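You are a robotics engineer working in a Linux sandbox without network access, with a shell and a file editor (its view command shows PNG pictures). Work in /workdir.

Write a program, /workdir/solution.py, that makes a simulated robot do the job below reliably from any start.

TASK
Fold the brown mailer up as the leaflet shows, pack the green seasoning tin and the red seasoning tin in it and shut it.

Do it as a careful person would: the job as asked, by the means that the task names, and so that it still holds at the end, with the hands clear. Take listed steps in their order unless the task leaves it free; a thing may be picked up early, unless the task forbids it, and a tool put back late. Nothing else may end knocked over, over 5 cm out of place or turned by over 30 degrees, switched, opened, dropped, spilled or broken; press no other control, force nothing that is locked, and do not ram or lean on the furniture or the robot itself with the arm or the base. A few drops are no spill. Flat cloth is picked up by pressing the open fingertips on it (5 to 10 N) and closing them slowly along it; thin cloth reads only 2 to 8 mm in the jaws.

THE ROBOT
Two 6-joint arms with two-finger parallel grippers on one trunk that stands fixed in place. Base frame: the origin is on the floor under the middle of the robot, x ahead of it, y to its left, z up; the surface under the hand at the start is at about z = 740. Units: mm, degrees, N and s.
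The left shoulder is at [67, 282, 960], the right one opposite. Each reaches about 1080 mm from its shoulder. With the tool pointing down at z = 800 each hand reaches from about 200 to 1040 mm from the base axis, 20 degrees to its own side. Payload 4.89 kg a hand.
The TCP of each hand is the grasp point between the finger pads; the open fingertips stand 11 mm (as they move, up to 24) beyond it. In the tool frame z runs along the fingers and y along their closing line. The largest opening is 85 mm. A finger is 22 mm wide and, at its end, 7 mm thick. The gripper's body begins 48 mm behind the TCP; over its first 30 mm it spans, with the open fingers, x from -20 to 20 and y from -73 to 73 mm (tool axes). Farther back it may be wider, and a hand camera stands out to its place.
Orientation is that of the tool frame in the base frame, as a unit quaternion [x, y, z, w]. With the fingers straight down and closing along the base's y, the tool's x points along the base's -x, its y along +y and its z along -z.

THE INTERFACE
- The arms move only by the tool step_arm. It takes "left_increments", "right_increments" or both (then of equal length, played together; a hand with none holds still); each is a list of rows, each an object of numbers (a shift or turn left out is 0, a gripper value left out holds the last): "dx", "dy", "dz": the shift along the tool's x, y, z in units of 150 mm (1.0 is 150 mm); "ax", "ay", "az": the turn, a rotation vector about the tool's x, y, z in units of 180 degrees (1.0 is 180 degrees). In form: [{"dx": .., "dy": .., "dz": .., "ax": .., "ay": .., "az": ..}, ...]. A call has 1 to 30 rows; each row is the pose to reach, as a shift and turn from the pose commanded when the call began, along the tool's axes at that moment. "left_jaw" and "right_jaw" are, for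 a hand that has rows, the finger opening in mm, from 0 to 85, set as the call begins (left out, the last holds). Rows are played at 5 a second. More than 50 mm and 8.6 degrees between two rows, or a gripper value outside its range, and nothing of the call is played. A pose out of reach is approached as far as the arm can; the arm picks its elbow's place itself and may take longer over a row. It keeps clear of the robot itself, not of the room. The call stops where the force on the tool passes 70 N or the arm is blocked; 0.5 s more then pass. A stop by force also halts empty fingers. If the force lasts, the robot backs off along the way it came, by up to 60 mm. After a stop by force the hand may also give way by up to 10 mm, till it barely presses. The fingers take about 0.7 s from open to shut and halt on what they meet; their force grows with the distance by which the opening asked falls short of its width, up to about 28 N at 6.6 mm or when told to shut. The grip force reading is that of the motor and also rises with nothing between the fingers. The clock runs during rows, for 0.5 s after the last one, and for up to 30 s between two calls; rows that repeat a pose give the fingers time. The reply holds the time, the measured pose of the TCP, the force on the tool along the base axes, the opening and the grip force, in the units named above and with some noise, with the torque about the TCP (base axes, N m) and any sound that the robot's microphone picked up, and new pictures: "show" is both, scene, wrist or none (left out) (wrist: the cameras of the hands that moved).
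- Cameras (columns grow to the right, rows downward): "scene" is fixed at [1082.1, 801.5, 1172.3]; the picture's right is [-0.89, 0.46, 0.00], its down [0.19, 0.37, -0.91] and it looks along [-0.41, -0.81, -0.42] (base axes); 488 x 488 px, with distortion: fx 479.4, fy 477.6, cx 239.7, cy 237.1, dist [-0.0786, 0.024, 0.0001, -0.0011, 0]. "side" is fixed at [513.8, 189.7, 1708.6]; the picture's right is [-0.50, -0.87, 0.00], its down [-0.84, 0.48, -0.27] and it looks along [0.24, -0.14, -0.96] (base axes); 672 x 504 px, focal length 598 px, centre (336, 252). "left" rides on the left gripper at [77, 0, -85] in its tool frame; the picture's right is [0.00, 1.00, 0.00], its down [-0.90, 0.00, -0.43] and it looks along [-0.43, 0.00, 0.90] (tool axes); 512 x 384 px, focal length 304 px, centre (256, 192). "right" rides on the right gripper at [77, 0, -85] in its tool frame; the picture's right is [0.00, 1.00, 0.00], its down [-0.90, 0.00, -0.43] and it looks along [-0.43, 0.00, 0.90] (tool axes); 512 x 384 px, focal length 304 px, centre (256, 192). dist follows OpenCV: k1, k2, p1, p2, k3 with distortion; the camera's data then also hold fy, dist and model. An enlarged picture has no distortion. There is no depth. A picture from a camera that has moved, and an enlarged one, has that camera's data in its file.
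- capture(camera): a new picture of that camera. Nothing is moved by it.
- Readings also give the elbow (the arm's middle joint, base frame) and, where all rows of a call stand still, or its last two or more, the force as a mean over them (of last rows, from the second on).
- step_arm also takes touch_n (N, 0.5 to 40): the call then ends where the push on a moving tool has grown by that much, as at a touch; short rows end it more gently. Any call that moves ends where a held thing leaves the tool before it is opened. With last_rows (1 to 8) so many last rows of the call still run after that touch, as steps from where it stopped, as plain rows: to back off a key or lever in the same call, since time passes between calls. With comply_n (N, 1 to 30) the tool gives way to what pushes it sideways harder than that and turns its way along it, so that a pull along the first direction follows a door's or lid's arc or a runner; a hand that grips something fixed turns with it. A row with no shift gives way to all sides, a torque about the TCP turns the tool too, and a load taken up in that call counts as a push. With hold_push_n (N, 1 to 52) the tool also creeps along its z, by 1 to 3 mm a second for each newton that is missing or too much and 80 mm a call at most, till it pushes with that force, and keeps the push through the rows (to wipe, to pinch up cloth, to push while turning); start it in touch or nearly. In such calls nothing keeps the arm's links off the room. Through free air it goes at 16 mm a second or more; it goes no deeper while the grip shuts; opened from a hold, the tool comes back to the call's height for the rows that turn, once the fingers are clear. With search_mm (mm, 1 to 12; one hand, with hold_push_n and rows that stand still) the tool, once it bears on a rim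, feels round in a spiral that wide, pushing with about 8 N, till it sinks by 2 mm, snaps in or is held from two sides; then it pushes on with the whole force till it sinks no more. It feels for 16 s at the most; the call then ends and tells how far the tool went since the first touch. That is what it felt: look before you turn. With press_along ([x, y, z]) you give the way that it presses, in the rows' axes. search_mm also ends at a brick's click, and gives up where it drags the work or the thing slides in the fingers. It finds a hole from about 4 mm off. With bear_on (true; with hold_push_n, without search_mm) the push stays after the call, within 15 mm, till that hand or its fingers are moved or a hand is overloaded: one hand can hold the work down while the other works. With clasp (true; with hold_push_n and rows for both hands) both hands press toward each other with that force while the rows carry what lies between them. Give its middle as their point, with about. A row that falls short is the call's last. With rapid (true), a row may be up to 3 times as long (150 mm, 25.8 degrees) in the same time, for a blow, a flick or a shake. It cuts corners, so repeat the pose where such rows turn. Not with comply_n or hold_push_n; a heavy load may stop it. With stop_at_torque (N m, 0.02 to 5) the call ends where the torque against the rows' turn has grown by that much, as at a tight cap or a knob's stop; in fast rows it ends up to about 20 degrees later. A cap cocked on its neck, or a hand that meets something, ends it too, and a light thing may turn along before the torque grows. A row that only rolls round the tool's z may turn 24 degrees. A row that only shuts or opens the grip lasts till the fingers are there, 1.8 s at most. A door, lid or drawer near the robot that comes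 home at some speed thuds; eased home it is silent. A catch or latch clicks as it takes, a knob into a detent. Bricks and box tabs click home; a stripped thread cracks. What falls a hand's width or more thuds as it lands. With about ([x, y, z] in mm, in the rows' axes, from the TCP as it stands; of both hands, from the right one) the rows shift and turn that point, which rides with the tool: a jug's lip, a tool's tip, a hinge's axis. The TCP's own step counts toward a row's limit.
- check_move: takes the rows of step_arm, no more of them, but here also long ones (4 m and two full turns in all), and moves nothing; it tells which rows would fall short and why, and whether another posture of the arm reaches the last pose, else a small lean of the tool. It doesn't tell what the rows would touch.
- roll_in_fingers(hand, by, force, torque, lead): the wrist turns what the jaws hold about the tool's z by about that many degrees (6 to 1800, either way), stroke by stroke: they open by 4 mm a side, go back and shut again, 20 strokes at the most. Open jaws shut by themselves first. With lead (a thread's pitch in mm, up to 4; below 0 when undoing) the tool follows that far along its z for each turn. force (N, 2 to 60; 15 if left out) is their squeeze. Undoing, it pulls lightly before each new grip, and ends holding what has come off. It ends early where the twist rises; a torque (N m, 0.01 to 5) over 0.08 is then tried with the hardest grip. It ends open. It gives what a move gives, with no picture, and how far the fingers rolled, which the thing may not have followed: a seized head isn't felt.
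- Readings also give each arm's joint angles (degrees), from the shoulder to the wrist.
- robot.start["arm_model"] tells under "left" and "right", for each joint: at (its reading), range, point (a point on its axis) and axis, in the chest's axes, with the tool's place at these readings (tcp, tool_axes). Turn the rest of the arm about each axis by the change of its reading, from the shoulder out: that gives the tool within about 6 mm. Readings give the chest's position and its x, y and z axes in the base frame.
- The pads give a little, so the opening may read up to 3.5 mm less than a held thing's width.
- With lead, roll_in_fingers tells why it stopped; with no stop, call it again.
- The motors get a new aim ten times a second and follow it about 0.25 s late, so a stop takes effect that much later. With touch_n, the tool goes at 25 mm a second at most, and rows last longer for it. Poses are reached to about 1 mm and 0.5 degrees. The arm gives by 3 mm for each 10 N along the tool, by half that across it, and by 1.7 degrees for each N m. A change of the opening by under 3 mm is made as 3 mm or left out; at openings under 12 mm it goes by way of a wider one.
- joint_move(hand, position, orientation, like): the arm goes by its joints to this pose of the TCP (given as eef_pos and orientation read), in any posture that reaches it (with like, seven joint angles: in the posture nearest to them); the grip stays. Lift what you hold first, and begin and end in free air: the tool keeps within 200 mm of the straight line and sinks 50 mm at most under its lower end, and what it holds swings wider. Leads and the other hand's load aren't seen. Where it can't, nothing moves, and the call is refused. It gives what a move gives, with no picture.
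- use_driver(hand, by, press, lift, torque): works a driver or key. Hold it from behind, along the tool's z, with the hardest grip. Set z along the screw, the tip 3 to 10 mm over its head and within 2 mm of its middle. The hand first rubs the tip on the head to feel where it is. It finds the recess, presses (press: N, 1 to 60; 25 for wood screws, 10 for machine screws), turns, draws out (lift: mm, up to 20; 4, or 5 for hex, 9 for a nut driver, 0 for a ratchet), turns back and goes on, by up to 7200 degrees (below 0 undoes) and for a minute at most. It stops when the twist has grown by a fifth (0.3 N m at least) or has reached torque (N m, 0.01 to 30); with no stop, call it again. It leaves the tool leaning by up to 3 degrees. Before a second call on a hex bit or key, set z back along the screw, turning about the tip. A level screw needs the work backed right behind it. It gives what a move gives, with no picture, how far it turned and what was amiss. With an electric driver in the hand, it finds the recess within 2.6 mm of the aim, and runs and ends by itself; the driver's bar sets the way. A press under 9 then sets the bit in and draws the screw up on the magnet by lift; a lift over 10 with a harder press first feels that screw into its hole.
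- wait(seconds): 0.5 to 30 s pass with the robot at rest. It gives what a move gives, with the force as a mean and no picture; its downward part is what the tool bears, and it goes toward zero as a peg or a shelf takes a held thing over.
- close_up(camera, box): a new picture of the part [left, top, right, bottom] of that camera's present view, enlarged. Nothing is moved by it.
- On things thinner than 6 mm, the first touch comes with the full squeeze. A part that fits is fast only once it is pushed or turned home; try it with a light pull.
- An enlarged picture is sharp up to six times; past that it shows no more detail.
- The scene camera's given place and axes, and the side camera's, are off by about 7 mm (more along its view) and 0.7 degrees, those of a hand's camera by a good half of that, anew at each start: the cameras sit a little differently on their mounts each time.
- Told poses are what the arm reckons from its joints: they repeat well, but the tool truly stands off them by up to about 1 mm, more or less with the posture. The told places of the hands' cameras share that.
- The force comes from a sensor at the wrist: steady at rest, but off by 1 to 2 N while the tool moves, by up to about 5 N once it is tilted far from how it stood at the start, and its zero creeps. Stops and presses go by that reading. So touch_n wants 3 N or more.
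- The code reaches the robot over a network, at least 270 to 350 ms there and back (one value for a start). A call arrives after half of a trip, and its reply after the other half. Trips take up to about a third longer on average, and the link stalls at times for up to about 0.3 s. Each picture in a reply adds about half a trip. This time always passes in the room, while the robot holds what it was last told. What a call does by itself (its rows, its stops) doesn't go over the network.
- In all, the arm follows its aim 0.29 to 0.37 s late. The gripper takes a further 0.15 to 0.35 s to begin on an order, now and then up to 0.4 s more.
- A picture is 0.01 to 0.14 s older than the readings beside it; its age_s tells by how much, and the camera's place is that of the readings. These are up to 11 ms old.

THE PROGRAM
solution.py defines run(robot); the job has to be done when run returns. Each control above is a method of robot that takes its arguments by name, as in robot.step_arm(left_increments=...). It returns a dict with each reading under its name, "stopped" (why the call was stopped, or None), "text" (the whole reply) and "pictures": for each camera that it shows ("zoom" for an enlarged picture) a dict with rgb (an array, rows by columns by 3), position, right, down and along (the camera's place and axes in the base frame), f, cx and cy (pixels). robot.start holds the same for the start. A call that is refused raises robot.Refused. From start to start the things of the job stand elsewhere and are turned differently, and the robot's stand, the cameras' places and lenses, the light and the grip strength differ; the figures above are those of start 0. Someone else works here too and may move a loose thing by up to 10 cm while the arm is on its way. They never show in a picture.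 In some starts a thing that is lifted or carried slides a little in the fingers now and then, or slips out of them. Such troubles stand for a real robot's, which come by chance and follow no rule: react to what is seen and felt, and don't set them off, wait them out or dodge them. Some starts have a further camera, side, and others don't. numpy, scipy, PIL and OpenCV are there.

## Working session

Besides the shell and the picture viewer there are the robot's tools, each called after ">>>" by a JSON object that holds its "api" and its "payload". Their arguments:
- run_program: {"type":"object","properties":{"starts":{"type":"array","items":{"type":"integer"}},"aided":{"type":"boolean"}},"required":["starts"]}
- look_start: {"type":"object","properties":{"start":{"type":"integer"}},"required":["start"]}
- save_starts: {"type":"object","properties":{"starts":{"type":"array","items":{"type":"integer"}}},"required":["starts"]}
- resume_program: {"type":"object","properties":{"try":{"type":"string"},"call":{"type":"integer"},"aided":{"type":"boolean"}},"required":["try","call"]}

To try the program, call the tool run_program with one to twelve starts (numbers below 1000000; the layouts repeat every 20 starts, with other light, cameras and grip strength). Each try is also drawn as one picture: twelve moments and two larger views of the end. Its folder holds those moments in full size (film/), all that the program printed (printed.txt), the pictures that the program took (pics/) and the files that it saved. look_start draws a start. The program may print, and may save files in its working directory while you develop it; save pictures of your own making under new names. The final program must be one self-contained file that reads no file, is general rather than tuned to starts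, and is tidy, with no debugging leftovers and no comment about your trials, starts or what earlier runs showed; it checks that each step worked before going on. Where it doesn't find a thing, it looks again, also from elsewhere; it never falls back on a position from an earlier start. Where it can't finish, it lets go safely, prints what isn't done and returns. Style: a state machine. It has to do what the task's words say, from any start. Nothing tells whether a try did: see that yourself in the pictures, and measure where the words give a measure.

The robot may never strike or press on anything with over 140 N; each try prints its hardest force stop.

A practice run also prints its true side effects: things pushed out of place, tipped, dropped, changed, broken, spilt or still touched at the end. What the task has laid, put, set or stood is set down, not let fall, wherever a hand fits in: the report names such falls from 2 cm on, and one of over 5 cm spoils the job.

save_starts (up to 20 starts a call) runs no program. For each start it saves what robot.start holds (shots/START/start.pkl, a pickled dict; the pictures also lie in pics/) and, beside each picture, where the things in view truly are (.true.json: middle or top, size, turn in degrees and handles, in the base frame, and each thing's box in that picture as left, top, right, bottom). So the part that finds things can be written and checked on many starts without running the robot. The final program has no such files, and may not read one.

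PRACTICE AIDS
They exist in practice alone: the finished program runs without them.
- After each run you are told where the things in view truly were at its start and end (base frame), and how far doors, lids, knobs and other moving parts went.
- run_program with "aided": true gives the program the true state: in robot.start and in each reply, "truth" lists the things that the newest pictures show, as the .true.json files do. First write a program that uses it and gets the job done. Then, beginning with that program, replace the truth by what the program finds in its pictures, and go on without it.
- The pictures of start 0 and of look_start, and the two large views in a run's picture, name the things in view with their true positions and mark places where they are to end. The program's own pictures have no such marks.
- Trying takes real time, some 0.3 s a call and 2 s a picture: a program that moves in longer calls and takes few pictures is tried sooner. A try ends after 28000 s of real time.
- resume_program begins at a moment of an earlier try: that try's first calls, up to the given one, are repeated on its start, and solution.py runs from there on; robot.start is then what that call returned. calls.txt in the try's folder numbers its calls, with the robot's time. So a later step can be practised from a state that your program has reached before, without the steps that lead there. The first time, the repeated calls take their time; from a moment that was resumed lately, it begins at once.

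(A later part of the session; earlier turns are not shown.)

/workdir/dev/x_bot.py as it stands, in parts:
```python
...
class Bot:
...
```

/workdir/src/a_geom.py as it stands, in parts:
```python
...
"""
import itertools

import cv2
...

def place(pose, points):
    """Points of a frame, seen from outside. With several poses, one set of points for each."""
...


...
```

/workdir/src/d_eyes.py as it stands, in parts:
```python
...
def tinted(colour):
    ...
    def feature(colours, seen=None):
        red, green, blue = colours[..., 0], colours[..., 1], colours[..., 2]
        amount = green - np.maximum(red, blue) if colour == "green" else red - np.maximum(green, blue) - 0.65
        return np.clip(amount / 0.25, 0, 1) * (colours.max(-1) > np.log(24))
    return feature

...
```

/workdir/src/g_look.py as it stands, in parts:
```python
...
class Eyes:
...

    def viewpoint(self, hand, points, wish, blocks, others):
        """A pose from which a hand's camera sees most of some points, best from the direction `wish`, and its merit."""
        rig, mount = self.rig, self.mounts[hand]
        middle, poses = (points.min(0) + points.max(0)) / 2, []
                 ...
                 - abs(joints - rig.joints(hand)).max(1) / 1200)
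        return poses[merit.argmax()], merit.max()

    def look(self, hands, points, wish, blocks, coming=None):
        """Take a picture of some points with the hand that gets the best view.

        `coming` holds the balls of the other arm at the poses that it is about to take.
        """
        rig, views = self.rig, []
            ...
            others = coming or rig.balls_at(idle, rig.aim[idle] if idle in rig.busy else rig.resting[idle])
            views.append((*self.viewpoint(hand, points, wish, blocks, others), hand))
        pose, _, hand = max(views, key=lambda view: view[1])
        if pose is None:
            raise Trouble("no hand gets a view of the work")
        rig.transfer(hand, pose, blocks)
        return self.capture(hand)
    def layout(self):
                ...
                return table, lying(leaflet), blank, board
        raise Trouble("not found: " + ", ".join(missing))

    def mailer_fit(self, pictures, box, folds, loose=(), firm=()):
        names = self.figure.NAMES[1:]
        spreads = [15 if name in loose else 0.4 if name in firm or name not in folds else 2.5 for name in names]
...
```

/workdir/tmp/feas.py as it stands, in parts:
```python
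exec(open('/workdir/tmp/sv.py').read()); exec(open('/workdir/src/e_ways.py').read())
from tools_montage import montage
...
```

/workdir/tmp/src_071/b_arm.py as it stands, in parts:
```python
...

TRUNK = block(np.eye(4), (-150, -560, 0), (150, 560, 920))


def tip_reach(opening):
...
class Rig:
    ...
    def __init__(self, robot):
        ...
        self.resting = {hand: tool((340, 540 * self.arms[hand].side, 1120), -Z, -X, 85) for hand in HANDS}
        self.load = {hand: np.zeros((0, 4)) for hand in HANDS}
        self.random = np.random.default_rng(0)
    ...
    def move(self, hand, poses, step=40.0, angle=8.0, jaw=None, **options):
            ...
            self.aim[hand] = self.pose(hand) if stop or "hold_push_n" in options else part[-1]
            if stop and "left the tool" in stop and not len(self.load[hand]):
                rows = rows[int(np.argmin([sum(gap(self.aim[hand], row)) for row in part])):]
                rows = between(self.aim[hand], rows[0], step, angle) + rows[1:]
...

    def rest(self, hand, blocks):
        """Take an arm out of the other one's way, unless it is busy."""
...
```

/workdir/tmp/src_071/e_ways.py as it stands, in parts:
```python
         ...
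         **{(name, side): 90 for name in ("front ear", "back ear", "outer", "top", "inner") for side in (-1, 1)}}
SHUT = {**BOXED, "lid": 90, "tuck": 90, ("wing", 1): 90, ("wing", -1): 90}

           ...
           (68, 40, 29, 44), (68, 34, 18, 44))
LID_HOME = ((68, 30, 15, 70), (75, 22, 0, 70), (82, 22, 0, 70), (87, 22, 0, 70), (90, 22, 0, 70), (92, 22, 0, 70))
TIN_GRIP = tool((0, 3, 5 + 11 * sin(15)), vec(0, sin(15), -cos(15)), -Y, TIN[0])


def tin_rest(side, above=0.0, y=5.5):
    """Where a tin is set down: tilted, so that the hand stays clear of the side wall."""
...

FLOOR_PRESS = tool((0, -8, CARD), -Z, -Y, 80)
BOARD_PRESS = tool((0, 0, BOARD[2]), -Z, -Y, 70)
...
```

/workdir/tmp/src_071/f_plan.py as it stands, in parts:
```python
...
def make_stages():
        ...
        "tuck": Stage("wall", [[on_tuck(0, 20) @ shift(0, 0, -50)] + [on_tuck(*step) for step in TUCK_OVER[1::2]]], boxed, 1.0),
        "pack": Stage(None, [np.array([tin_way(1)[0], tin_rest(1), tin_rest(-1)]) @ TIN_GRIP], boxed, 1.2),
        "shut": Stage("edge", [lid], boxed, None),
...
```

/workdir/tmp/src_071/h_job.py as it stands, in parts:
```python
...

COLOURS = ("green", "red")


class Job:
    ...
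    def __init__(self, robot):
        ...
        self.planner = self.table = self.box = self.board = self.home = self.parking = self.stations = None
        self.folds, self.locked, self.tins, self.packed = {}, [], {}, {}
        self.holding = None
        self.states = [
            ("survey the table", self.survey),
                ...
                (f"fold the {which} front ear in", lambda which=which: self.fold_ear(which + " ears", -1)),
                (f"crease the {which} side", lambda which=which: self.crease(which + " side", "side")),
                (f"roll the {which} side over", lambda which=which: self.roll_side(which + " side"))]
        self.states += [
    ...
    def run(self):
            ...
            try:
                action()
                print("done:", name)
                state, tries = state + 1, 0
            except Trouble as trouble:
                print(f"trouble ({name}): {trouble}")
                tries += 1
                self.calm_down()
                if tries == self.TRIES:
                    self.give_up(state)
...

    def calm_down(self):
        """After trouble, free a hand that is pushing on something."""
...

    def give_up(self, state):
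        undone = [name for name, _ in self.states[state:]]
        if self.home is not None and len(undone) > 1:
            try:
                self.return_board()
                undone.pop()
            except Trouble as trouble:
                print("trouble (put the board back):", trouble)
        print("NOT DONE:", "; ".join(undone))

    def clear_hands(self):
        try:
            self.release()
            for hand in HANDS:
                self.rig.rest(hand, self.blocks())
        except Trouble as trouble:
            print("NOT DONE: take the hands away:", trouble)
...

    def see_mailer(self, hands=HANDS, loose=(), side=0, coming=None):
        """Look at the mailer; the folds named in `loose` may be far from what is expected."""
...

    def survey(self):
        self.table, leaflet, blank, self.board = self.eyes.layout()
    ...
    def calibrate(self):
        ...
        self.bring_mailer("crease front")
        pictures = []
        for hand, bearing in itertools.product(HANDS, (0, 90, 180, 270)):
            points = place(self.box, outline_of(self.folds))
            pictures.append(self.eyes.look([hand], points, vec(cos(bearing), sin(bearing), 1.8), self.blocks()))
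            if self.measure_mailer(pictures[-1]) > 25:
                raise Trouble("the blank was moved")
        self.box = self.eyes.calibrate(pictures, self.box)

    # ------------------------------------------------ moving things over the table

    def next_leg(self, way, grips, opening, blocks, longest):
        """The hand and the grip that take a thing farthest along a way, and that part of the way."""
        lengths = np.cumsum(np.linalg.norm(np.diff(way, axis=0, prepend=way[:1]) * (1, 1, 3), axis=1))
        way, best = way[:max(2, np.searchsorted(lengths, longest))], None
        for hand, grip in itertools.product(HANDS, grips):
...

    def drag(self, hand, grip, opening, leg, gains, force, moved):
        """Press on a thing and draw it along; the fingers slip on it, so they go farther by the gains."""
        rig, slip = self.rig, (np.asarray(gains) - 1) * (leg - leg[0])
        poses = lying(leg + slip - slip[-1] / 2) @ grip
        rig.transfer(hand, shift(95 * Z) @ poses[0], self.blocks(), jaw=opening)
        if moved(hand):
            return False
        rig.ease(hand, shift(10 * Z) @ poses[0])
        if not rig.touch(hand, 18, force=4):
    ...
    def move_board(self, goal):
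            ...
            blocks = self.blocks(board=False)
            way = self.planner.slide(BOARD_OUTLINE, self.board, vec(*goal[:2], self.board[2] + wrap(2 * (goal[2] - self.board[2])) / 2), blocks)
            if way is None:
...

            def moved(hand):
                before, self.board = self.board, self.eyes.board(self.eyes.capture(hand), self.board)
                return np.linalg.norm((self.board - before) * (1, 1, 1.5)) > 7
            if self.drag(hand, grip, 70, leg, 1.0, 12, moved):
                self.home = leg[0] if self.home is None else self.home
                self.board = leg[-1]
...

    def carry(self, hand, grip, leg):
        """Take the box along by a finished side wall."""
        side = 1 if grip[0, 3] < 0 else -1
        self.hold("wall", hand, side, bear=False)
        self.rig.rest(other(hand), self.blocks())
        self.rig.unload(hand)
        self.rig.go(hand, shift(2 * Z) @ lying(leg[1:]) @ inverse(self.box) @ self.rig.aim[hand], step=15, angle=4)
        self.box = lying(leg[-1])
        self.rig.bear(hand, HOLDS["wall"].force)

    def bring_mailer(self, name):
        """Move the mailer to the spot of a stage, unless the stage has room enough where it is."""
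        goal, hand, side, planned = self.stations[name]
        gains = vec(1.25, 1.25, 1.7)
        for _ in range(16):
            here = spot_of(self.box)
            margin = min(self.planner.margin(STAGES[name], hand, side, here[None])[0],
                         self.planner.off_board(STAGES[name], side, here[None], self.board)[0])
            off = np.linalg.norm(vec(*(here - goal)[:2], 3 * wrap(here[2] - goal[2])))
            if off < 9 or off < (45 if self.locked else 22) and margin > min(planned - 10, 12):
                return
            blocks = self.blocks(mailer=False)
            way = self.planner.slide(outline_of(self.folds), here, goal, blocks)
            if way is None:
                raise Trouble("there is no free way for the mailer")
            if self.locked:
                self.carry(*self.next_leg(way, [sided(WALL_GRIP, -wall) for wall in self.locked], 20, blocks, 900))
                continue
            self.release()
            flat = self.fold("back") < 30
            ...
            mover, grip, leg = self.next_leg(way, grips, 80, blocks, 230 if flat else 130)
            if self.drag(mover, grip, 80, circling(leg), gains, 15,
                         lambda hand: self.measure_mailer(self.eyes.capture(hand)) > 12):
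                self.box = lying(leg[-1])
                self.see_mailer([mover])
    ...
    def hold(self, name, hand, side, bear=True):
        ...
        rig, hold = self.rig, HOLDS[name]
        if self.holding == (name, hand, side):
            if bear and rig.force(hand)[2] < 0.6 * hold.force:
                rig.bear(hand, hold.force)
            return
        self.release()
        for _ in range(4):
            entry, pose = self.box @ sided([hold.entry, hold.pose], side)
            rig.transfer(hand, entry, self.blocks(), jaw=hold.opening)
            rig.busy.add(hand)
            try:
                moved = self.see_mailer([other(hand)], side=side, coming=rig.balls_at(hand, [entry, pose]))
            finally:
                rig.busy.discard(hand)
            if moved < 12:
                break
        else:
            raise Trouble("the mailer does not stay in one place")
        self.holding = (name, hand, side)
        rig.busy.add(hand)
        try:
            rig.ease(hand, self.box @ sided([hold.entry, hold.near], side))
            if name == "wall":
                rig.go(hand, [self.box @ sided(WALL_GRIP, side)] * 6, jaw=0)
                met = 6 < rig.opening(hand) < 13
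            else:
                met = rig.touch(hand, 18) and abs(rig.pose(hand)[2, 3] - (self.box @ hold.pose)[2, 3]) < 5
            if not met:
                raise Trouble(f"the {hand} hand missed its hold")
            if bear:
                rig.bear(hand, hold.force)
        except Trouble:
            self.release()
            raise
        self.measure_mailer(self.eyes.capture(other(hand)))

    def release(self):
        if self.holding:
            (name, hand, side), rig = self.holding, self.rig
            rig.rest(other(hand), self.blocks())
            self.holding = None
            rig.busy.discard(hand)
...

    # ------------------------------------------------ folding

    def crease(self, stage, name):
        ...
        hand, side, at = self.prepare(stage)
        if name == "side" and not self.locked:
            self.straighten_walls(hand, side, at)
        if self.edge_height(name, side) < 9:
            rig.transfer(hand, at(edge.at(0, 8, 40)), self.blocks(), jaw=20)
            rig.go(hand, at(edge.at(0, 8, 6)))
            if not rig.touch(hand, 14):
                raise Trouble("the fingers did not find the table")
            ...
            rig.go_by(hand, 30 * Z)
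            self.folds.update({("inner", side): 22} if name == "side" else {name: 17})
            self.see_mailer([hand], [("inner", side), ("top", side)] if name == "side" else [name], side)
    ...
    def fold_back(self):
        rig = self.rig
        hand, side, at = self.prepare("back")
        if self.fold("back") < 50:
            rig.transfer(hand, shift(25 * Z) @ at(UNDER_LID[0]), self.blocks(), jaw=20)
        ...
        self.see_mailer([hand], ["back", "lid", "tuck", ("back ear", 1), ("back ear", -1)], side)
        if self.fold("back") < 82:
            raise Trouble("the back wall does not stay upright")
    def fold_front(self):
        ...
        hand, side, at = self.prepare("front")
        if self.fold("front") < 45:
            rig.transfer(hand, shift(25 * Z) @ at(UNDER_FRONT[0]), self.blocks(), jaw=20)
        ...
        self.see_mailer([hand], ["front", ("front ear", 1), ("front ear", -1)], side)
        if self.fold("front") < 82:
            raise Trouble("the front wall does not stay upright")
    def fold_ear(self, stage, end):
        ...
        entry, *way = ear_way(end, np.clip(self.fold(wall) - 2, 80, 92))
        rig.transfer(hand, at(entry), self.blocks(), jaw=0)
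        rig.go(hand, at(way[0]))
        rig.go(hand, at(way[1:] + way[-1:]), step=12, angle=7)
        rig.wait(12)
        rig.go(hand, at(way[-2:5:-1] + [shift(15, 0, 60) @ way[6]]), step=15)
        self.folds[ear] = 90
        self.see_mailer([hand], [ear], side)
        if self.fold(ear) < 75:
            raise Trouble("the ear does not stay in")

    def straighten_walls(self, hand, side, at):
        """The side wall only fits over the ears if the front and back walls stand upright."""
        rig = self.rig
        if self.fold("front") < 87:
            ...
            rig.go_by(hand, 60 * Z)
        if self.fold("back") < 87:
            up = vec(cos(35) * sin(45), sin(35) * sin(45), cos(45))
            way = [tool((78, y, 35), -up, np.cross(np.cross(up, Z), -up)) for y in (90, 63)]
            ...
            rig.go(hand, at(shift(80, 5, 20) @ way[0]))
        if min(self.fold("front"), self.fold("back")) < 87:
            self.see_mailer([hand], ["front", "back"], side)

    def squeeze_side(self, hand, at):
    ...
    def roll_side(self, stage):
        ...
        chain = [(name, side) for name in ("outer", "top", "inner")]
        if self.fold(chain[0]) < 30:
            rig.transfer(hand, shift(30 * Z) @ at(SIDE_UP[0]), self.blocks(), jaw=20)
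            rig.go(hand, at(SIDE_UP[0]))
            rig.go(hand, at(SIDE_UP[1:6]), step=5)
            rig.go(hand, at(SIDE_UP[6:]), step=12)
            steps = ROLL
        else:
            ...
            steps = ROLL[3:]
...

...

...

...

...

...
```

View /workdir/tmp/m.png

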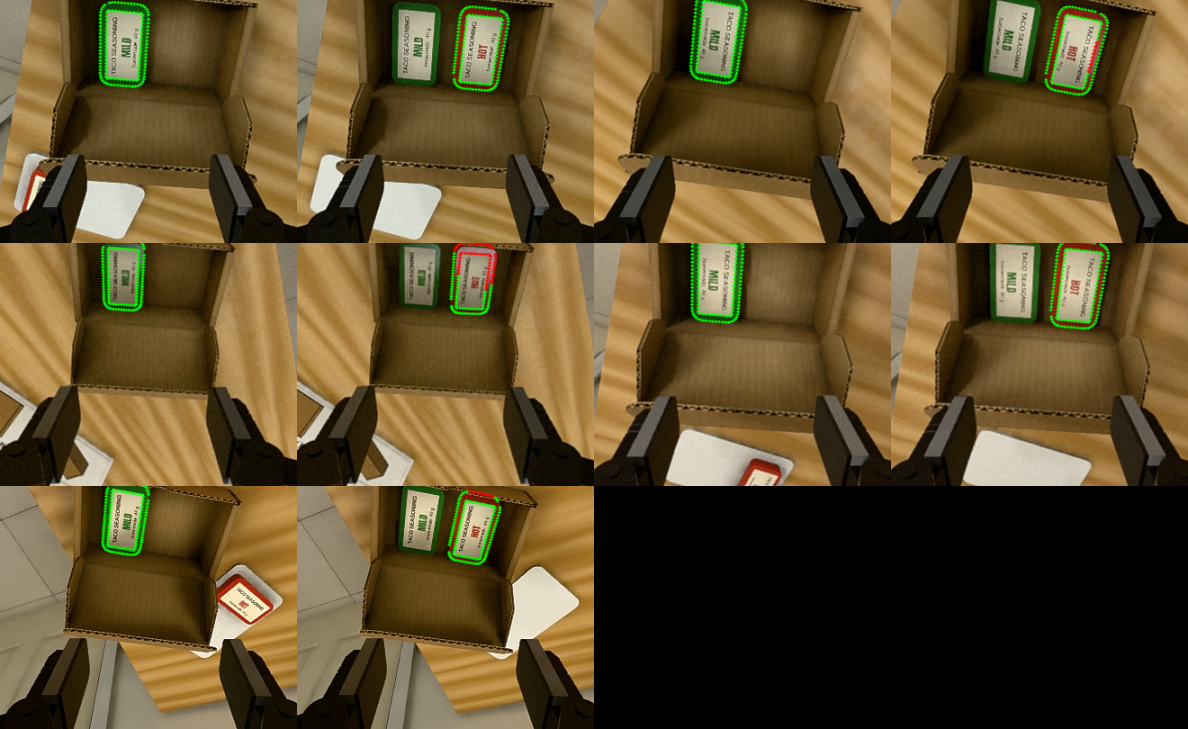

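```bash
cd /workdir && python3 - <<'E'
p='src/d_eyes.py'; s=open(p).read()
s=s.replace('''        amount = green - np.maximum(red, blue) if colour == "green" else red - np.maximum(green, blue) - 0.65
        return np.clip(amount / 0.25, 0, 1) * (colours.max(-1) > np.log(24))
''','''        redness = red - green - 0.45 * abs(green - blue) - 0.2
        amount = redness if colour == "red" else green - np.maximum(red, blue)
        return np.clip(amount / 0.25, 0, 1) * (colours.max(-1) > np.log(24))
''')
open(p,'w').write(s)

p='src/a_geom.py'; s=open(p).read()
s=s.replace('''def place(pose, points):''','''def offset(a, b):
    """About how far a thing's rim moves between two poses."""
    far, turned = gap(a, b)
    return far + 1.5 * turned


def place(pose, points):''')
open(p,'w').write(s)

p='src/g_look.py'; s=open(p).read()
s=s.replace('''    def viewpoint(self, hand, points, wish, blocks, others):
        """A pose from which a hand's camera sees most of some points, best from the direction `wish`, and its merit."""
''','''    def viewpoint(self, hand, points, wish, blocks, others, tried):
        """A new pose from which a camera sees most of some points, best from the direction `wish`, and its merit."""
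''')
s=s.replace('''        return poses[merit.argmax()], merit.max()

    def look(self, hands, points, wish, blocks, coming=None):
        """Take a picture of some points with the hand that gets the best view.

        `coming` holds the balls of the other arm at the poses that it is about to take.
''','''        for eye in tried:
            merit -= 0.5 * np.exp(-(np.linalg.norm(cameras[:, :3, 3] - eye, axis=1) / 110) ** 2)
        return poses[merit.argmax()], merit.max()

    def look(self, hands, points, wish, blocks, tried, coming=None):
        """Take a picture of some points with the hand that gets the best view.

        `tried` collects the camera's places, and `coming` holds the other arm's balls on the way that it's to take.
''')
s=s.replace("self.viewpoint(hand, points, wish, blocks, others), hand))","self.viewpoint(hand, points, wish, blocks, others, tried), hand))")
s=s.replace('''            raise Trouble("no hand gets a view of the work")
''','''            raise NoWay("no hand gets a view of the work")
        tried.append((pose @ self.mounts[hand])[:3, 3])
''')
s=s.replace('''join(missing))


''','''join(missing))

''')
open(p,'w').write(s)

p='src/b_arm.py'; s=open(p).read()
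s=s.replace('''            if stop and "left the tool" in stop and not len(self.load[hand]):
''','''            if stop and "left the tool" in stop:
                if len(self.load[hand]):
                    self.load[hand] = NO_LOAD
                    return stop
''')
s=s.replace("self.load = {hand: np.zeros((0, 4)) for hand in HANDS}","self.load = {hand: NO_LOAD for hand in HANDS}")
s=s.replace("(150, 560, 920))\n","(150, 560, 920))\nNO_LOAD = np.zeros((0, 4))\n")
open(p,'w').write(s)

p='src/e_ways.py'; s=open(p).read()
a=s.index("def tin_rest"); b=s.index("FLOOR_PRESS =")
s=s[:a]+'''def tin_rest(x, above=0.0, y=5.5):
    """Where a tin is set down: tilted, so that the hand stays clear of the side wall."""
    tilt = 14 * x / SLOT
    return shift(x, y, CARD + above + TIN[0] / 2 * abs(sin(tilt))) @ turn(Y, -tilt)


TIN_IN = [shift(0, -70, 90), shift(0, -10, 80), shift(0, 0, 70), shift(0, 1, 30)]
TIN_LOAD = np.c_[place(inverse(TIN_GRIP), [(x, y, 12) for x in (-15, 15) for y in (-34, 0, 34)]), [17] * 6]
TIN_OUTLINE = np.c_[rounded(*TIN[:2], 12), np.zeros(16)]
'''+s[b:]
s=s.replace("(92, 22, 0, 70))\n","(92, 22, 0, 70))\nSLOT = 37.0\n")
s=s.replace('''SHUT = {**BOXED, "lid": 90, "tuck": 90, ("wing", 1): 90, ("wing", -1): 90}''','''SHUT = {**BOXED, "lid": 90, "tuck": 90, ("wing", 1): 90, ("wing", -1): 90}''')
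open(p,'w').write(s)
p='src/f_plan.py'; s=open(p).read()
s=s.replace("np.array([tin_way(1)[0], tin_rest(1), tin_rest(-1)])","np.array([TIN_IN[0], tin_rest(SLOT), tin_rest(-SLOT)])")
open(p,'w').write(s)
E
export OMP_NUM_THREADS=1; python3 tmp/t5.py; python3 tmp/t4.py tin 60; python3 tmp/t4.py held 0 | tail -4; cat tmp/dry.py
```

```text
065_start9 436 [34.7  7.5  0.6] [35.8  5.9  0. ] q 2.06 fitq 0.96
065_start9 460 [-36.5   6.   -0.3] [-35.1   4.2   0. ] q 2.11 fitq 0.94
065_start6 465 [36.1  5.7  0.7] [36.6  5.4 -0. ] q 2.04 fitq 0.96
065_start6 488 [-36.9   5.5   0.9] [-36.    5.1   1. ] q 2.18 fitq 0.95
065_start13 446 [35.5  7.7  0.5] [34.9  5.6  0. ] q 1.89 fitq 0.85
065_start13 467 [-36.    7.8   0.2] [-35.8   5.5   1. ] q 1.37 fitq 0.71
065_start15 442 [36.5  6.   0. ] [35.5  5.  -0. ] q 2.16 fitq 0.94
065_start15 464 [-35.6   5.3  -0.7] [-37.    4.7  -1. ] q 2.14 fitq 0.94
065_start3 553 [35.1  7.9  0.6] [35.9  5.7 -0. ] q 2.05 fitq 0.90
065_start3 575 [-36.9   6.4  -0.7] [-34.7   4.2  -0. ] q 2.08 fitq 0.85
065_start15 446 [ 2.5 -2.   0.2] q 1.99 shown 125
20 [[  0.31   0.1    1.86 125.09   0.26]
 [  1.31   0.23   2.03 128.27   0.27]
 [  2.44   0.83   2.13 131.83   0.28]
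 [  3.22   0.85   2.15 132.9    0.28]]
10 [[  1.24   0.4    2.04 116.82   0.52]
 [  2.37   1.85   2.27 117.11   0.53]
 [  3.22   2.6    2.33 117.84   0.54]
 [  3.46   2.63   2.36 118.09   0.54]]
exec(open('/workdir/tmp/lg.py').read())
import time,traceback,inspect
LAY=pickle.load(open('/workdir/tmp/layouts.pkl','rb'))
class Fake:
    class Refused(Exception): pass
    def __init__(s,n):
        s.start=pickle.load(open('/workdir/shots/%d/start.pkl'%n,'rb')); s.arms={h:Arm(s.start,h) for h in HANDS}; s.r=dict(s.start); s.calls=0; s.rows=0; s.cmd={}; s.notes=[]; s.caps=0
        for h in HANDS:
            s.cmd[h]=shift(s.r[h+'_eef_pos']); s.cmd[h][:3,:3]=Rotation.from_quat(s.r[h+'_orientation']).as_matrix()
    def reply(s,**k): s.calls+=1; return dict(s.r,**{'stopped':None,'text':'',**k})
    def wait(s,seconds): return s.reply()
    def capture(s,camera): s.caps+=1; return s.reply()
    def step_arm(s,**a):
        h='left' if 'left_increments' in a else 'right'; P=[]; who=[f.name for f in traceback.extract_stack()]
        for r in a[h+'_increments']:
            T=shift(r['dx']*150,r['dy']*150,r['dz']*150); T[:3,:3]=Rotation.from_rotvec(vec(r['ax'],r['ay'],r['az'])*np.pi).as_matrix(); P.append(s.cmd[h]@T)
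        s.rows+=len(P); stop=None; text=''
        if 'touch_n' in a: P=[shift(0,0,8)@P[-1]]; stop='touch'
        j,room=s.arms[h].solve(np.array([s.cmd[h]]+P)); where=[w for w in who if hasattr(Job,w) or hasattr(Eyes,w)][-2:]
        if room[1:].min()<0: s.notes.append('%s reach %.0f %s'%(h,room[1:].min(),where))
        if abs(np.diff(j,axis=0)).max()>60: s.notes.append('%s jump %s'%(h,where))
        if s.job.planner:
            shape=hand_balls(30); c,rad=s.arms[h].balls(j[1:],shape); o=s.job.rig.balls(other(h)); k=len(shape)-3
            m={'room':(distance(c,s.job.planner.blocks)-rad).min(),'arms':min(apart(c[:,k:],rad[k:],*o).min(),apart(c,rad,o[0][k:],o[1][k:]).min()),'table':(c[:,k:,2]-rad[k:]).min()-TABLE,'hands':apart(c,rad,*o).min()+12}
            for key,v in m.items():
                if v<0: s.notes.append('%s %s %.0f %s'%(h,key,v,where))
        s.cmd[h]=P[-1]; s.r[h+'_eef_pos']=P[-1][:3,3].tolist(); s.r[h+'_orientation']=Rotation.from_matrix(P[-1][:3,:3]).as_quat().tolist(); s.r[h+'_joint angles']=np.insert(j[-1],2,0).tolist()
        s.r[h+'_contact_force']=[0,0,a['hold_push_n'] if a.get('bear_on') else 0]
        if h+'_jaw' in a:
            w=a[h+'_jaw']; s.r[h+'_grip_width']=9.1 if w<9 and ('hold' in who or 'roll_side' in who) and 'transfer' not in who else 3.1 if w==0 and 'fold_tuck' in who and 'hold' not in who else 54 if w==40 and 'pick' in who else w
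        if 'roll_side' in who and a.get('hold_push_n',0)>40: text='heard: click, click'
        return s.reply(stopped=stop,text=text)
def fake_eyes(n,job,robot):
    l=LAY[n]; rng=np.random.default_rng(n+SEED)
    def layout(self):
        for h in HANDS: self.rig.fly(h,tool((440,310*self.rig.arms[h].side,1250),-Z,-X,85),[],jaw=85)
        return lying(l['table']+rng.normal(0,1,3)*(5,5,.5)),lying(l['leaflet']+rng.normal(0,1,3)*(4,4,1)),l['blank'].copy(),l['board'].copy()
    Eyes.layout=layout; Eyes.capture=lambda self,hand:self.rig.call('capture',camera=hand)
    Eyes.mailer=lambda self,p,box,folds,*a,**k:(box@lying(rng.normal(0,1,3)*(1,1,.3),0),folds)
    Eyes.board=lambda self,p,spot:spot; Eyes.calibrate=lambda self,p,box:box; Eyes.held_tin=lambda self,p,c,grip:grip
    Eyes.tin=lambda self,p,c,pose,board:lying(board,TABLE+7)@shift(0,50 if c=='red' else -50,0)@turn(Z,90) if gap(pose,lying(board,TABLE+7))[0]<20 else pose
    if os.path.exists('/workdir/tmp/dry_more.py'): exec(open('/workdir/tmp/dry_more.py').read(),{**globals(),**locals()})
SEED=int(os.environ.get('SEED',0))
_p=print
def print(*a,**k):
    if a[0]!='done:': _p('  ',*(a[:1] if a[0]=='NOT DONE:' else a),**k)
for n in map(int,sys.argv[1:]):
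    t=time.time(); robot=Fake(n); job=robot.job=Job(robot); fake_eyes(n,job,robot); job.TRIES=int(os.environ.get('TRIES',1))
    job.give_up=lambda s:None
    try: job.run()
    except Exception: traceback.print_exc()
    _p(n,'%.0fs calls %d pics %d rows %d'%(time.time()-t,robot.calls,robot.caps,robot.rows),robot.notes[:6],flush=True)
```

```bash
cd /workdir && python3 - <<'E'
p='src/h_job.py'; s=open(p).read()
def rep(a,b,n=1):
    global s
    assert s.count(a)>=1,a
    assert n==0 or s.count(a)==n,(a,s.count(a))
    s=s.replace(a,b)
def cut(a,b,new):
    global s
    i=s.index(a); j=s.index(b,i); s=s[:i]+new+s[j:]
rep('''        self.folds, self.locked, self.tins, self.packed = {}, [], {}, {}
        self.holding = None
''','''        self.folds, self.outcomes, self.firm, self.locked, self.tins = {}, [], set(), [], {}
        self.holding = self.held = None
''')
rep('''            try:
                action()
                print("done:", name)
''','''            try:
                if tries:
                    self.recover()
                action()
                print("done:", name)
''')
rep('''                tries += 1
                self.calm_down()
''','''                tries += 1
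''')
cut("    def calm_down(self):","    def give_up",'''    def recover(self):
        """After trouble: free a hand that is pushing on something, and see what has become of the mailer."""
        rig = self.rig
        for hand in set(HANDS) - rig.busy:
            if np.linalg.norm(rig.force(hand)) > 12:
                rig.move(hand, shift(12 * unit(rig.force(hand))) @ rig.aim[hand])
                rig.aim[hand] = rig.pose(hand)
        if self.stations:
            self.put_tin_down()
            self.see_mailer()

''')
cut("    def give_up(self, state):","    def clear_hands",'''    def give_up(self, state):
        undone = [name for name, _ in self.states[state:]]
        try:
            self.recover()
        except Trouble as trouble:
            print("trouble (let go):", trouble)
        if self.home is not None and len(undone) > 1:
            try:
                self.return_board()
                undone.pop()
            except Trouble as trouble:
                print("trouble (put the board back):", trouble)
        print("NOT DONE:", "; ".join(undone))

''')
cut("    def see_mailer(self","    def survey(self)",'''    def find(self, name, hands, points, measure, wish, coming=None, glance=False):
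        """Look from one place after another, till a thing is plainly where it was thought to be or two views agree.

        `measure` notes what a picture shows, and returns how far off the thing was and how plainly it is seen.
        A glance is a first picture from where the hand stands.
        """
        hands, tried, doubt = [hand for hand in hands if hand not in self.rig.busy], [], 0
        for attempt in range(7):
            try:
                if glance and not attempt:
                    picture = self.eyes.capture(hands[0])
                else:
                    picture = self.eyes.look(hands, points(), wish, self.blocks(), tried, coming)
            except NoWay:
                continue
            moved, plain = measure(picture, doubt)
            if moved < MOVED and plain > (FAIR if attempt or glance else 1):
                return picture
            doubt += plain < FAIR
        raise Trouble(f"the {name} is not found")

    def see_mailer(self, hands=HANDS, side=0, height=1.0, **options):
        """Returns how far the mailer is from where it was thought to be."""
        before, wish = self.box, self.box[:3, :3] @ vec(0.2 * side, -0.4, height)
        self.find("mailer", hands, lambda: place(self.box, outline_of(self.folds)), self.measure_mailer, wish, **options)
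        self.outcomes = []
        return offset(before, self.box)

    def measure_mailer(self, picture, doubt):
        box, plain, folds = self.eyes.mailer(picture, self.box, self.folds, self.outcomes, self.firm, doubt)
        moved = offset(box, self.box)
        if plain > FAIR:
            self.box = box
            self.folds.update(folds)
        return moved, plain

    def fold(self, name):
        return self.folds.get(name, 0.0)

    def expect(self, *outcomes):
        """The folds are about to change to one of some outcomes, likely to the first, or else not at all."""
        before = {name: self.fold(name) for outcome in outcomes for name in outcome if name not in self.firm}
        self.outcomes = [{name: outcome.get(name, before[name]) for name in before} for outcome in (*outcomes, {})]
        self.folds.update(self.outcomes[0])

    def see_board(self, hands=HANDS, **options):
        """Returns how far the board is from where it was thought to be."""
        def measure(picture, doubt):
            board, plain = self.eyes.board(picture, lying(self.board), doubt)
            moved = offset(board, lying(self.board))
            if plain > FAIR:
                self.board = alike(spot_of(board), self.board)
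            return moved, plain

        before = lying(self.board)
        self.find("board", hands, lambda: place(lying(self.board), BOARD_OUTLINE * 1.5), measure, Z, **options)
        return offset(before, lying(self.board))

    def see_tin(self, colour, hands, **options):
        """Returns how far a tin is from where it was thought to be."""
        def measure(picture, doubt):
            tin, plain = self.eyes.tin(picture, colour, self.tins[colour], doubt)
            moved = offset(tin, self.tins[colour])
            if plain > FAIR:
                self.tins[colour] = self.resting(tin)
            return moved, plain

        before = self.tins.setdefault(colour, lying(self.board, TABLE + BOARD[2]))
        wish = self.box[:3, :3] @ vec(0, -0.25, 1) if self.in_box(before) else Z
        self.find(f"{colour} tin", hands, lambda: place(self.tins[colour], TIN_OUTLINE * 3), measure, wish, **options)
        return offset(before, self.tins[colour])

    def in_box(self, tin):
        return (abs(spot_of(inverse(self.box) @ tin)[:2]) < (85, 50)).all()

    def resting(self, tin):
        """A tin's pose, level and at the height of what is under it."""
        on_board = (abs(spot_of(inverse(lying(self.board)) @ tin)[:2]) < BOARD[:2] / 2).all()
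        return lying(spot_of(tin), TABLE + (BOARD[2] if on_board else CARD if self.in_box(tin) else 0))

''')
cut("        pictures = []\n        for hand, bearing","    # ------------------------------------------------ moving things",'''        pictures = []
        for hand, bearing in itertools.product(HANDS, (0, 90, 180, 270)):
            points = place(self.box, outline_of(self.folds))
            picture = self.eyes.look([hand], points, vec(cos(bearing), sin(bearing), 1.8), self.blocks(), [])
            moved, plain = self.measure_mailer(picture, 0)
            if plain > FAIR:
                pictures.append(picture)
                if moved > 2.5 * MOVED:
                    raise Trouble("the blank was moved")
        if min(sum(picture.hand == hand for picture in pictures) for hand in HANDS) < 3:
            raise Trouble("the blank is not plainly seen")
        self.box = self.eyes.calibrate(pictures, self.box)

''')
rep('''    def drag(self, hand, grip, opening, leg, gains, force, moved):
        """Press on a thing and draw it along; the fingers slip on it, so they go farther by the gains."""
''','''    def drag(self, hand, grip, opening, leg, gains, force, see):
        """Press on a thing and draw it along, unless it has moved. The fingers slip, so they go farther by the gains."""
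''')
rep('''        if moved(hand):
            return False
''','''        if see([hand], glance=True) > MOVED:
            return False
        rig.fly(hand, shift(95 * Z) @ poses[0], self.blocks())
''')
rep("vec(*goal[:2], self.board[2] + wrap(2 * (goal[2] - self.board[2])) / 2), blocks)","alike(goal, self.board), blocks)")
cut("\n            def moved(hand):","                self.home = leg[0]",'''            if self.drag(hand, grip, 70, leg, 1.0, 12, self.see_board):
''')
cut("    def carry(self","            blocks = self.blocks(mailer=False)",'''    def carry(self, hand, grip, leg):
        """Take the box along by a finished side wall."""
        rig = self.rig
        self.hold("wall", hand, 1 if grip[0, 3] < 0 else -1, bear=False)
        rig.rest(other(hand), self.blocks())
        rig.unload(hand)
        start, rig.load[hand] = rig.aim[hand], np.zeros((1, 4))
        stop = rig.move(hand, shift(2 * Z) @ lying(leg[1:]) @ inverse(self.box) @ start, step=15, angle=4)
        rig.load[hand] = NO_LOAD
        self.box, self.held = (lying(spot_of(rig.aim[hand] @ inverse(start) @ pose)) for pose in (self.box, self.held))
        if stop:
            self.release()
            raise Trouble(f"the box was not carried along: {stop}")
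        rig.bear(hand, HOLDS["wall"].force)

    def in_place(self, stage):
        """Whether the mailer is at the spot of a stage, or near it with room enough."""
        (goal, hand, side, planned), here = self.stations[stage], spot_of(self.box)
        margin = min(self.planner.margin(STAGES[stage], hand, side, here[None])[0],
                     self.planner.off_board(STAGES[stage], side, here[None], self.board)[0])
        off = np.linalg.norm(vec(*(here - goal)[:2], 3 * wrap(here[2] - goal[2])))
        return off < 9 or off < (45 if self.locked else 22) and margin > min(planned - 10, 12)

    def bring_mailer(self, stage):
        gains = vec(1.25, 1.25, 1.7)
        for _ in range(16):
            if self.in_place(stage):
                return
''')
rep("way = self.planner.slide(outline_of(self.folds), here, goal, blocks)","way = self.planner.slide(outline_of(self.folds), spot_of(self.box), self.stations[stage][0], blocks)")
rep('''            if self.drag(mover, grip, 80, circling(leg), gains, 15,
                         lambda hand: self.measure_mailer(self.eyes.capture(hand)) > 12):
''','''            if self.drag(mover, grip, 80, circling(leg), gains, 15, self.see_mailer):
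''')
cut('''        if self.holding == (name, hand, side):
''',"    # ------------------------------------------------ folding",'''        if self.holding == (name, hand, side):
            if bear:
                self.see_mailer([other(hand)], side)
            if offset(self.box, self.held) < 14:
                if bear and rig.force(hand)[2] < 0.6 * hold.force:
                    rig.bear(hand, hold.force)
                return
        self.release()
        for _ in range(4):
            entry, pose = self.box @ sided([hold.entry, hold.pose], side)
            rig.transfer(hand, entry, self.blocks(), jaw=hold.opening)
            with rig.staying(hand):
                if self.see_mailer([other(hand)], side, coming=rig.balls_at(hand, [entry, pose])) < MOVED:
                    break
        else:
            raise Trouble("the mailer does not stay in one place")
        self.holding, self.held = (name, hand, side), self.box
        rig.busy.add(hand)
        try:
            rig.ease(hand, self.box @ sided([hold.entry, hold.near], side))
            if name == "wall":
                rig.go(hand, [self.box @ sided(WALL_GRIP, side)] * 6, jaw=0)
                met = 6 < rig.opening(hand) < 13
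            else:
                met = rig.touch(hand, 18) and abs(rig.pose(hand)[2, 3] - (self.box @ hold.pose)[2, 3]) < 5
            if not met:
                raise Trouble(f"the {hand} hand missed its hold")
            if bear:
                rig.bear(hand, hold.force)
            if self.see_mailer([other(hand)], side, glance=True) > MOVED:
                raise Trouble("the mailer moved away from under the hand")
        except Trouble:
            self.release()
            raise

    def release(self):
        if self.holding:
            (name, hand, side), rig = self.holding, self.rig
            rig.rest(other(hand), self.blocks())
            self.holding = None
            rig.busy.discard(hand)
            rig.unload(hand)
            if name == "wall":
                rig.go(hand, [self.held @ sided(HOLDS[name].pose, side)] * 4, jaw=HOLDS[name].opening)
            rig.go(hand, self.held @ sided([HOLDS[name].near, HOLDS[name].entry], side), step=25)

    def prepare(self, stage):
        """Get a stage ready. Returns the working hand, its side, and a function that places its ways."""
        _, hand, side, _ = self.stations[stage]
        for _ in range(2):
            self.bring_mailer(stage)
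            self.hold(STAGES[stage].hold_name, other(hand), side)
            if self.in_place(stage):
                break
        return hand, side, lambda poses: self.box @ sided(poses, side)

''')
rep('''            rig.go(hand, at(edge.at(0, 8, 6)))
''','''            self.expect(*([{("inner", side): 22}, {("top", side): 16, ("inner", side): 4}] if name == "side" else [{name: 17}]))
            rig.go(hand, at(edge.at(0, 8, 6)))
''')
cut('''            self.folds.update({("inner", side): 22} if name''','''        if self.edge_height(name, side) < 9:
            raise''','''            self.see_mailer([hand], side)
''')
cut('''        if self.fold("back") < 50:''','''        if self.fold("back") < 82''','''        flat = self.fold("back") < 50
        rig.transfer(hand, at(shift(25 * Z) @ UNDER_LID[0] if flat else on_wall(1, 58, 45)), self.blocks(), jaw=20)
        self.expect({"back": 90, "lid": 2, "tuck": 19, ("back ear", 1): -15, ("back ear", -1): -15}, {"back": 68})
        if flat:
            rig.go(hand, at(UNDER_LID[:2]))
            rig.go(hand, at(UNDER_LID[2:]), step=5)
            rig.go(hand, at(LID_OVER), step=20)
            rig.go(hand, at(LID_OVER[-2:2:-1] + [on_wall(1, 58, 45)]), step=25)
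        rig.go(hand, at(on_wall(1, 62, 8)))
        self.overfold(hand, at, 1)
        rig.go(hand, at(on_wall(1, 72, 35)))
        self.see_mailer([hand], side)
''')
cut('''        if self.fold("front") < 45:''','''        if self.fold("front") < 82''','''        flat = self.fold("front") < 45
        rig.transfer(hand, at(shift(25 * Z) @ UNDER_FRONT[0] if flat else shift(40 * Z) @ on_wall(-1, 62, 25)),
                     self.blocks(), jaw=20)
        self.expect({"front": 90, ("front ear", 1): -15, ("front ear", -1): -15}, {"front": 55})
        if flat:
            rig.go(hand, at(UNDER_FRONT[:2]))
            rig.go(hand, at(UNDER_FRONT[2:]), step=5)
            rig.go(hand, at([on_wall(-1, angle) for angle in (50, 60, 72)]))
        else:
            rig.go(hand, at(on_wall(-1, 62, 25)))
        self.overfold(hand, at, -1)
        rig.go_by(hand, 60 * Z)
        self.see_mailer([hand], side)
''')
rep('''        rig.transfer(hand, at(entry), self.blocks(), jaw=0)
        rig.go(hand, at(way[0]))
        rig.go(hand, at(way[1:] + way[-1:]), step=12, angle=7)
        rig.wait(12)
        rig.go(hand, at(way[-2:5:-1] + [shift(15, 0, 60) @ way[6]]), step=15)
        self.folds[ear] = 90
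        self.see_mailer([hand], [ear], side)
''','''        rig.transfer(hand, at(entry), self.blocks(), jaw=0)
        self.expect({ear: 90, wall: 78}, {ear: 90})
        rig.go(hand, at(way[0]))
        rig.go(hand, at(way[1:] + way[-1:]), step=12, angle=7)
        rig.wait(12)
        rig.go(hand, at(way[-2:5:-1] + [shift(15, 0, 60) @ way[6]]), step=15)
        self.see_mailer([hand], side)
''')
rep('''        rig = self.rig
        if self.fold("front") < 87:
''','''        rig, leaning = self.rig, {wall: 89 for wall in ("front", "back") if self.fold(wall) < 88}
        if "front" in leaning:
''')
rep('''        if self.fold("back") < 87:
''','''        if "back" in leaning:
''')
rep('''        if min(self.fold("front"), self.fold("back")) < 87:
            self.see_mailer([hand], ["front", "back"], side)
''','''        if leaning:
            self.expect(leaning)
            self.see_mailer([hand], side)
            if min(map(self.fold, leaning)) < 83:
                raise Trouble("a wall still leans outward")
''')
rep('''        if name == "side" and not self.locked:
            self.straighten_walls(hand, side, at)
''','')
rep('''        if self.fold(chain[0]) < 30:
            rig.transfer(hand, shift(30 * Z) @ at(SIDE_UP[0]), self.blocks(), jaw=20)
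''','''        flat = self.fold(chain[0]) < 30
        rig.transfer(hand, at(shift(30 * Z) @ SIDE_UP[0] if flat else shift(70, 0, 50) @ ROLL[3][0]), self.blocks(),
                     jaw=20 if flat else ROLL[3][1])
        self.expect(*(dict(zip(chain, angles)) for angles in ((90, 93, 86), (89, 76, 95), (52, 35, 70))))
        if flat:
''')
cut('''            steps = ROLL
''','''            rig.go(hand, [at(pose)] * 2, step=8, angle=7''','''        else:
            rig.go(hand, at(shift(70, 0, 8) @ ROLL[3][0]))
        for pose, opening in ROLL if flat else ROLL[3:]:
''')
rep('''        self.folds.update(zip(chain, (90, 93, 86) if squeezed else (89, 76, 95)))
        self.see_mailer([hand], chain, side)
''','''        self.see_mailer([hand], side)
''')
rep('''        self.locked.append(side)
''','''        self.locked.append(side)
        fixed = {"front": 89.5, "back": 90, ("front ear", side): 90, ("back ear", side): 90, **dict(zip(chain, (89.6, 93.5, 86)))}
        self.folds.update(fixed)
        self.firm.update(fixed)
''')
rep('''        rig.transfer(hand, at(entry), self.blocks(), jaw=0)
        rig.go(hand, at(way[0]))
''','''        rig.transfer(hand, at(entry), self.blocks(), jaw=0)
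        self.expect({("wing", side): 98, "lid": self.fold("lid")})
        rig.go(hand, at(way[0]))
''')
rep('''        self.folds["wing", side] = 98
        self.see_mailer([hand], [("wing", side), "lid"], side)
        if self.fold(("wing", side)) < 90:
''','''        self.see_mailer([hand], side)
        if self.fold(("wing", side)) < 88:
''')
rep('''        rig.go(hand, at(on_tuck(lid, tuck, 30)), step=15)
''','''        self.expect({"lid": -18, "tuck": 69})
        rig.go(hand, at(on_tuck(lid, tuck, 30)), step=15)
''')
rep('''            self.folds.update({"lid": -18, "tuck": 69})
''','')
rep('''self.see_mailer([hand], ["lid", "tuck"], side)''','''self.see_mailer([hand], side)''')
cut("    def see_tin(self, colour, hands):\n        if colour not in","    def shut(self)",'''    def way_to_tin(self, colour, hand):
        """The poses that lead a hand down to a tin, which it takes by its long sides."""
        tin = self.tins[colour]
        if self.in_box(tin):
            x, y, yaw = alike(spot_of(inverse(self.box) @ tin), vec(0, 0, 0))
            return self.box @ np.array(TIN_IN + [tin_rest(x, -3 * abs(x) / SLOT, y) @ turn(Z, yaw)]) @ TIN_GRIP
        grips = np.array([tin, tin @ HALF_TURN, self.box]) @ TIN_GRIP
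        rooms, joints, _, _ = self.planner.reach(hand, grips, self.blocks(board=False), 76)
        merits = np.minimum(rooms, 25) - abs(joints[:, 5] - joints[2, 5]) / 20
        return np.array([shift(60 * Z), shift(30 * Z), np.eye(4)]) @ grips[merits[:2].argmax()]

    def pick(self, colour, hand):
        rig, opening = self.rig, 66 if self.in_box(self.tins[colour]) else 76
        for _ in range(4):
            rig.transfer(hand, self.way_to_tin(colour, hand)[0], self.blocks(), jaw=opening)
            if self.see_tin(colour, [hand], glance=True) < MOVED:
                break
        else:
            raise Trouble("the tin does not stay in one place")
        way = self.way_to_tin(colour, hand)
        rig.fly(hand, way[0], self.blocks())
        if rig.move(hand, way[1:], step=10, touch_n=8) is None or gap(rig.pose(hand), way[-1])[0] < 7:
            rig.jaw(hand, 40, rows=6)
        if TIN[0] - 5 < rig.opening(hand) < TIN[0] + 3:
            rig.load[hand], self.carried = TIN_LOAD, (colour, hand, way)
        else:
            rig.jaw(hand, opening)
        rig.go(hand, way[-2::-1], step=15)
        if not self.carried:
            raise Trouble("the fingers missed the tin")

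    def set_down(self, hand, way):
        """Lead a tin along a way, lower it till it rests, and take the hand back."""
        rig = self.rig
        rig.ease(hand, way[1:], force=15)
        if not rig.touch(hand, 14):
            raise Trouble("the tin meets nothing to rest on")
        rig.load[hand], self.carried = NO_LOAD, None
        rig.jaw(hand, 61)
        rig.go(hand, [rig.aim[hand] @ shift(0, 0, -30), *way[-3::-1]], step=15)

    def put_tin_down(self):
        """Put a tin that is still in the hand back where it lay. One that has slipped out is sought under the hand."""
        if self.carried:
            (colour, hand, way), rig = self.carried, self.rig
            if len(rig.load[hand]) and rig.opening(hand) > TIN[0] - 6:
                rig.transfer(hand, way[0], self.blocks(), step=30)
                self.set_down(hand, [*way[:-1], shift(6 * Z) @ way[-1]])
            else:
                self.tins[colour] = self.resting(rig.pose(hand) @ inverse(TIN_GRIP))
                rig.load[hand], self.carried = NO_LOAD, None

    def packed(self, colour):
        """Whether a tin lies in the box, and leaves room for the wings, the tuck flap and the other tin."""
        corners = place(inverse(self.box) @ self.tins[colour], TIN_OUTLINE)
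        return abs(corners[:, 0]).max() < 74 and -49 < corners[:, 1].min() < -30 and abs(corners[:, 0].mean()) > 24

    def pack(self, colour):
        rig, hand = self.rig, self.stations["pack"][1]
        self.bring_mailer("pack")
        self.release()
        self.see_board([hand])
        self.see_tin(colour, [hand], glance=colour not in self.tins)
        if self.packed(colour):
            return
        taken = [spot_of(inverse(self.box) @ tin)[0] for name, tin in self.tins.items() if name != colour and self.in_box(tin)]
        x = -SLOT if taken and taken[0] > 0 else SLOT
        way = np.array(TIN_IN + [tin_rest(x, 8, y=2), tin_rest(x, 6)])
        self.pick(colour, hand)
        for _ in range(4):
            rig.transfer(hand, self.box @ way[0] @ TIN_GRIP, self.blocks(), step=30)
            with rig.staying(hand):
                side = rig.arms[other(hand)].side * self.box[1, 0] * 2
                if self.see_mailer([other(hand)], side, coming=rig.balls_at(hand, self.box @ way @ TIN_GRIP)) < MOVED:
                    break
        grip, plain = self.eyes.held_tin(self.eyes.capture(hand), colour)
        if plain < FAIR or rig.opening(hand) < TIN[0] - 6:
            raise Trouble("the tin is not seen in the hand")
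        if gap(grip, TIN_GRIP)[0] > 10 or gap(grip, TIN_GRIP)[1] > 8:
            raise Trouble("the tin has slid in the fingers")
        self.set_down(hand, self.box @ way @ grip)
        self.tins[colour] = self.box @ shift(x, 5, CARD)
        self.see_mailer([hand], height=1.6)
        self.see_tin(colour, [hand], glance=True)
        if not self.packed(colour):
            raise Trouble("the tin does not lie in its place")

''')
rep("self.holding = self.held = None","self.holding = self.held = self.carried = None")
rep('''        rig.go(hand, at(start), step=15)
''','''        self.expect({"lid": 90, "tuck": 90}, {"lid": 54, "tuck": 60})
        rig.go(hand, at(start), step=15)
''')
rep('''        self.folds.update(SHUT)
        self.see_mailer([hand], ["lid"], side)
        if self.fold("back") + self.fold("lid") < 176:
''','''        self.release()
        self.see_mailer(side=side, height=0.45)
        if self.fold("back") + self.fold("lid") < 175:
''')
rep('''COLOURS = ("green", "red")
''','''MOVED = 12.0  # a thing that is seen this far off has moved
FAIR = 0.8  # a thing that is seen less plainly than this is not seen
''')
rep('''                (f"crease the {which} side", lambda which=which: self.crease(which + " side", "side")),
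''','''                (f"stand the walls upright for the {which} side", lambda which=which: self.straighten_walls(which + " side")),
                (f"crease the {which} side", lambda which=which: self.crease(which + " side", "side")),
''')
rep('''    def straighten_walls(self, hand, side, at):
        """The side wall only fits over the ears if the front and back walls stand upright."""
''','''    def straighten_walls(self, stage):
        """The side wall only fits over the ears if the front and back walls stand upright."""
        hand, side, at = self.prepare(stage)
''')
open(p,'w').write(s)

p='src/b_arm.py'; s=open(p).read()
rep('''    def rest(self, hand, blocks):''','''    @contextlib.contextmanager
    def staying(self, hand):
        """A hand stays where it is while the other one moves."""
        self.busy.add(hand)
        try:
            yield
        finally:
            self.busy.discard(hand)

    def rest(self, hand, blocks):''')
open(p,'w').write(s)
p='src/a_geom.py'; s=open(p).read()
rep("import itertools\n","import contextlib\nimport itertools\n"); open(p,'w').write(s)
E
sed -n '/^    def __init__(self, robot):/,/^    def run/p' src/h_job.py
```

```text
    def __init__(self, robot):
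        self.rig = Rig(robot)
        self.eyes = Eyes(self.rig)
        self.planner = self.table = self.box = self.board = self.home = self.parking = self.stations = None
        self.folds, self.outcomes, self.firm, self.locked, self.tins = {}, [], set(), [], {}
        self.holding = self.held = self.carried = None
        self.states = [
            ("survey the table", self.survey),
            ("move the board aside", self.park_board),
            ("calibrate the cameras on the blank", self.calibrate),
            ("crease the front wall", lambda: self.crease("crease front", "front")),
            ("crease the tuck flap", lambda: self.crease("crease tuck", "tuck")),
            ("fold the back wall up", self.fold_back),
            ("fold the front wall up", self.fold_front)]
        for which in ("first", "second"):
            self.states += [
                (f"fold the {which} back ear in", lambda which=which: self.fold_ear(which + " ears", 1)),
                (f"fold the {which} front ear in", lambda which=which: self.fold_ear(which + " ears", -1)),
                (f"stand the walls upright for the {which} side", lambda which=which: self.straighten_walls(which + " side")),
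                (f"crease the {which} side", lambda which=which: self.crease(which + " side", "side")),
                (f"roll the {which} side over", lambda which=which: self.roll_side(which + " side"))]
        self.states += [
            ("fold one wing in", lambda: self.fold_wing("second wing")),
            ("fold the other wing in", lambda: self.fold_wing("first wing")),
            ("fold the tuck flap", self.fold_tuck),
            ("pack the green tin", lambda: self.pack("green")),
            ("pack the red tin", lambda: self.pack("red")),
            ("shut the lid", self.shut),
            ("put the board back", self.return_board)]

    def run(self):
```

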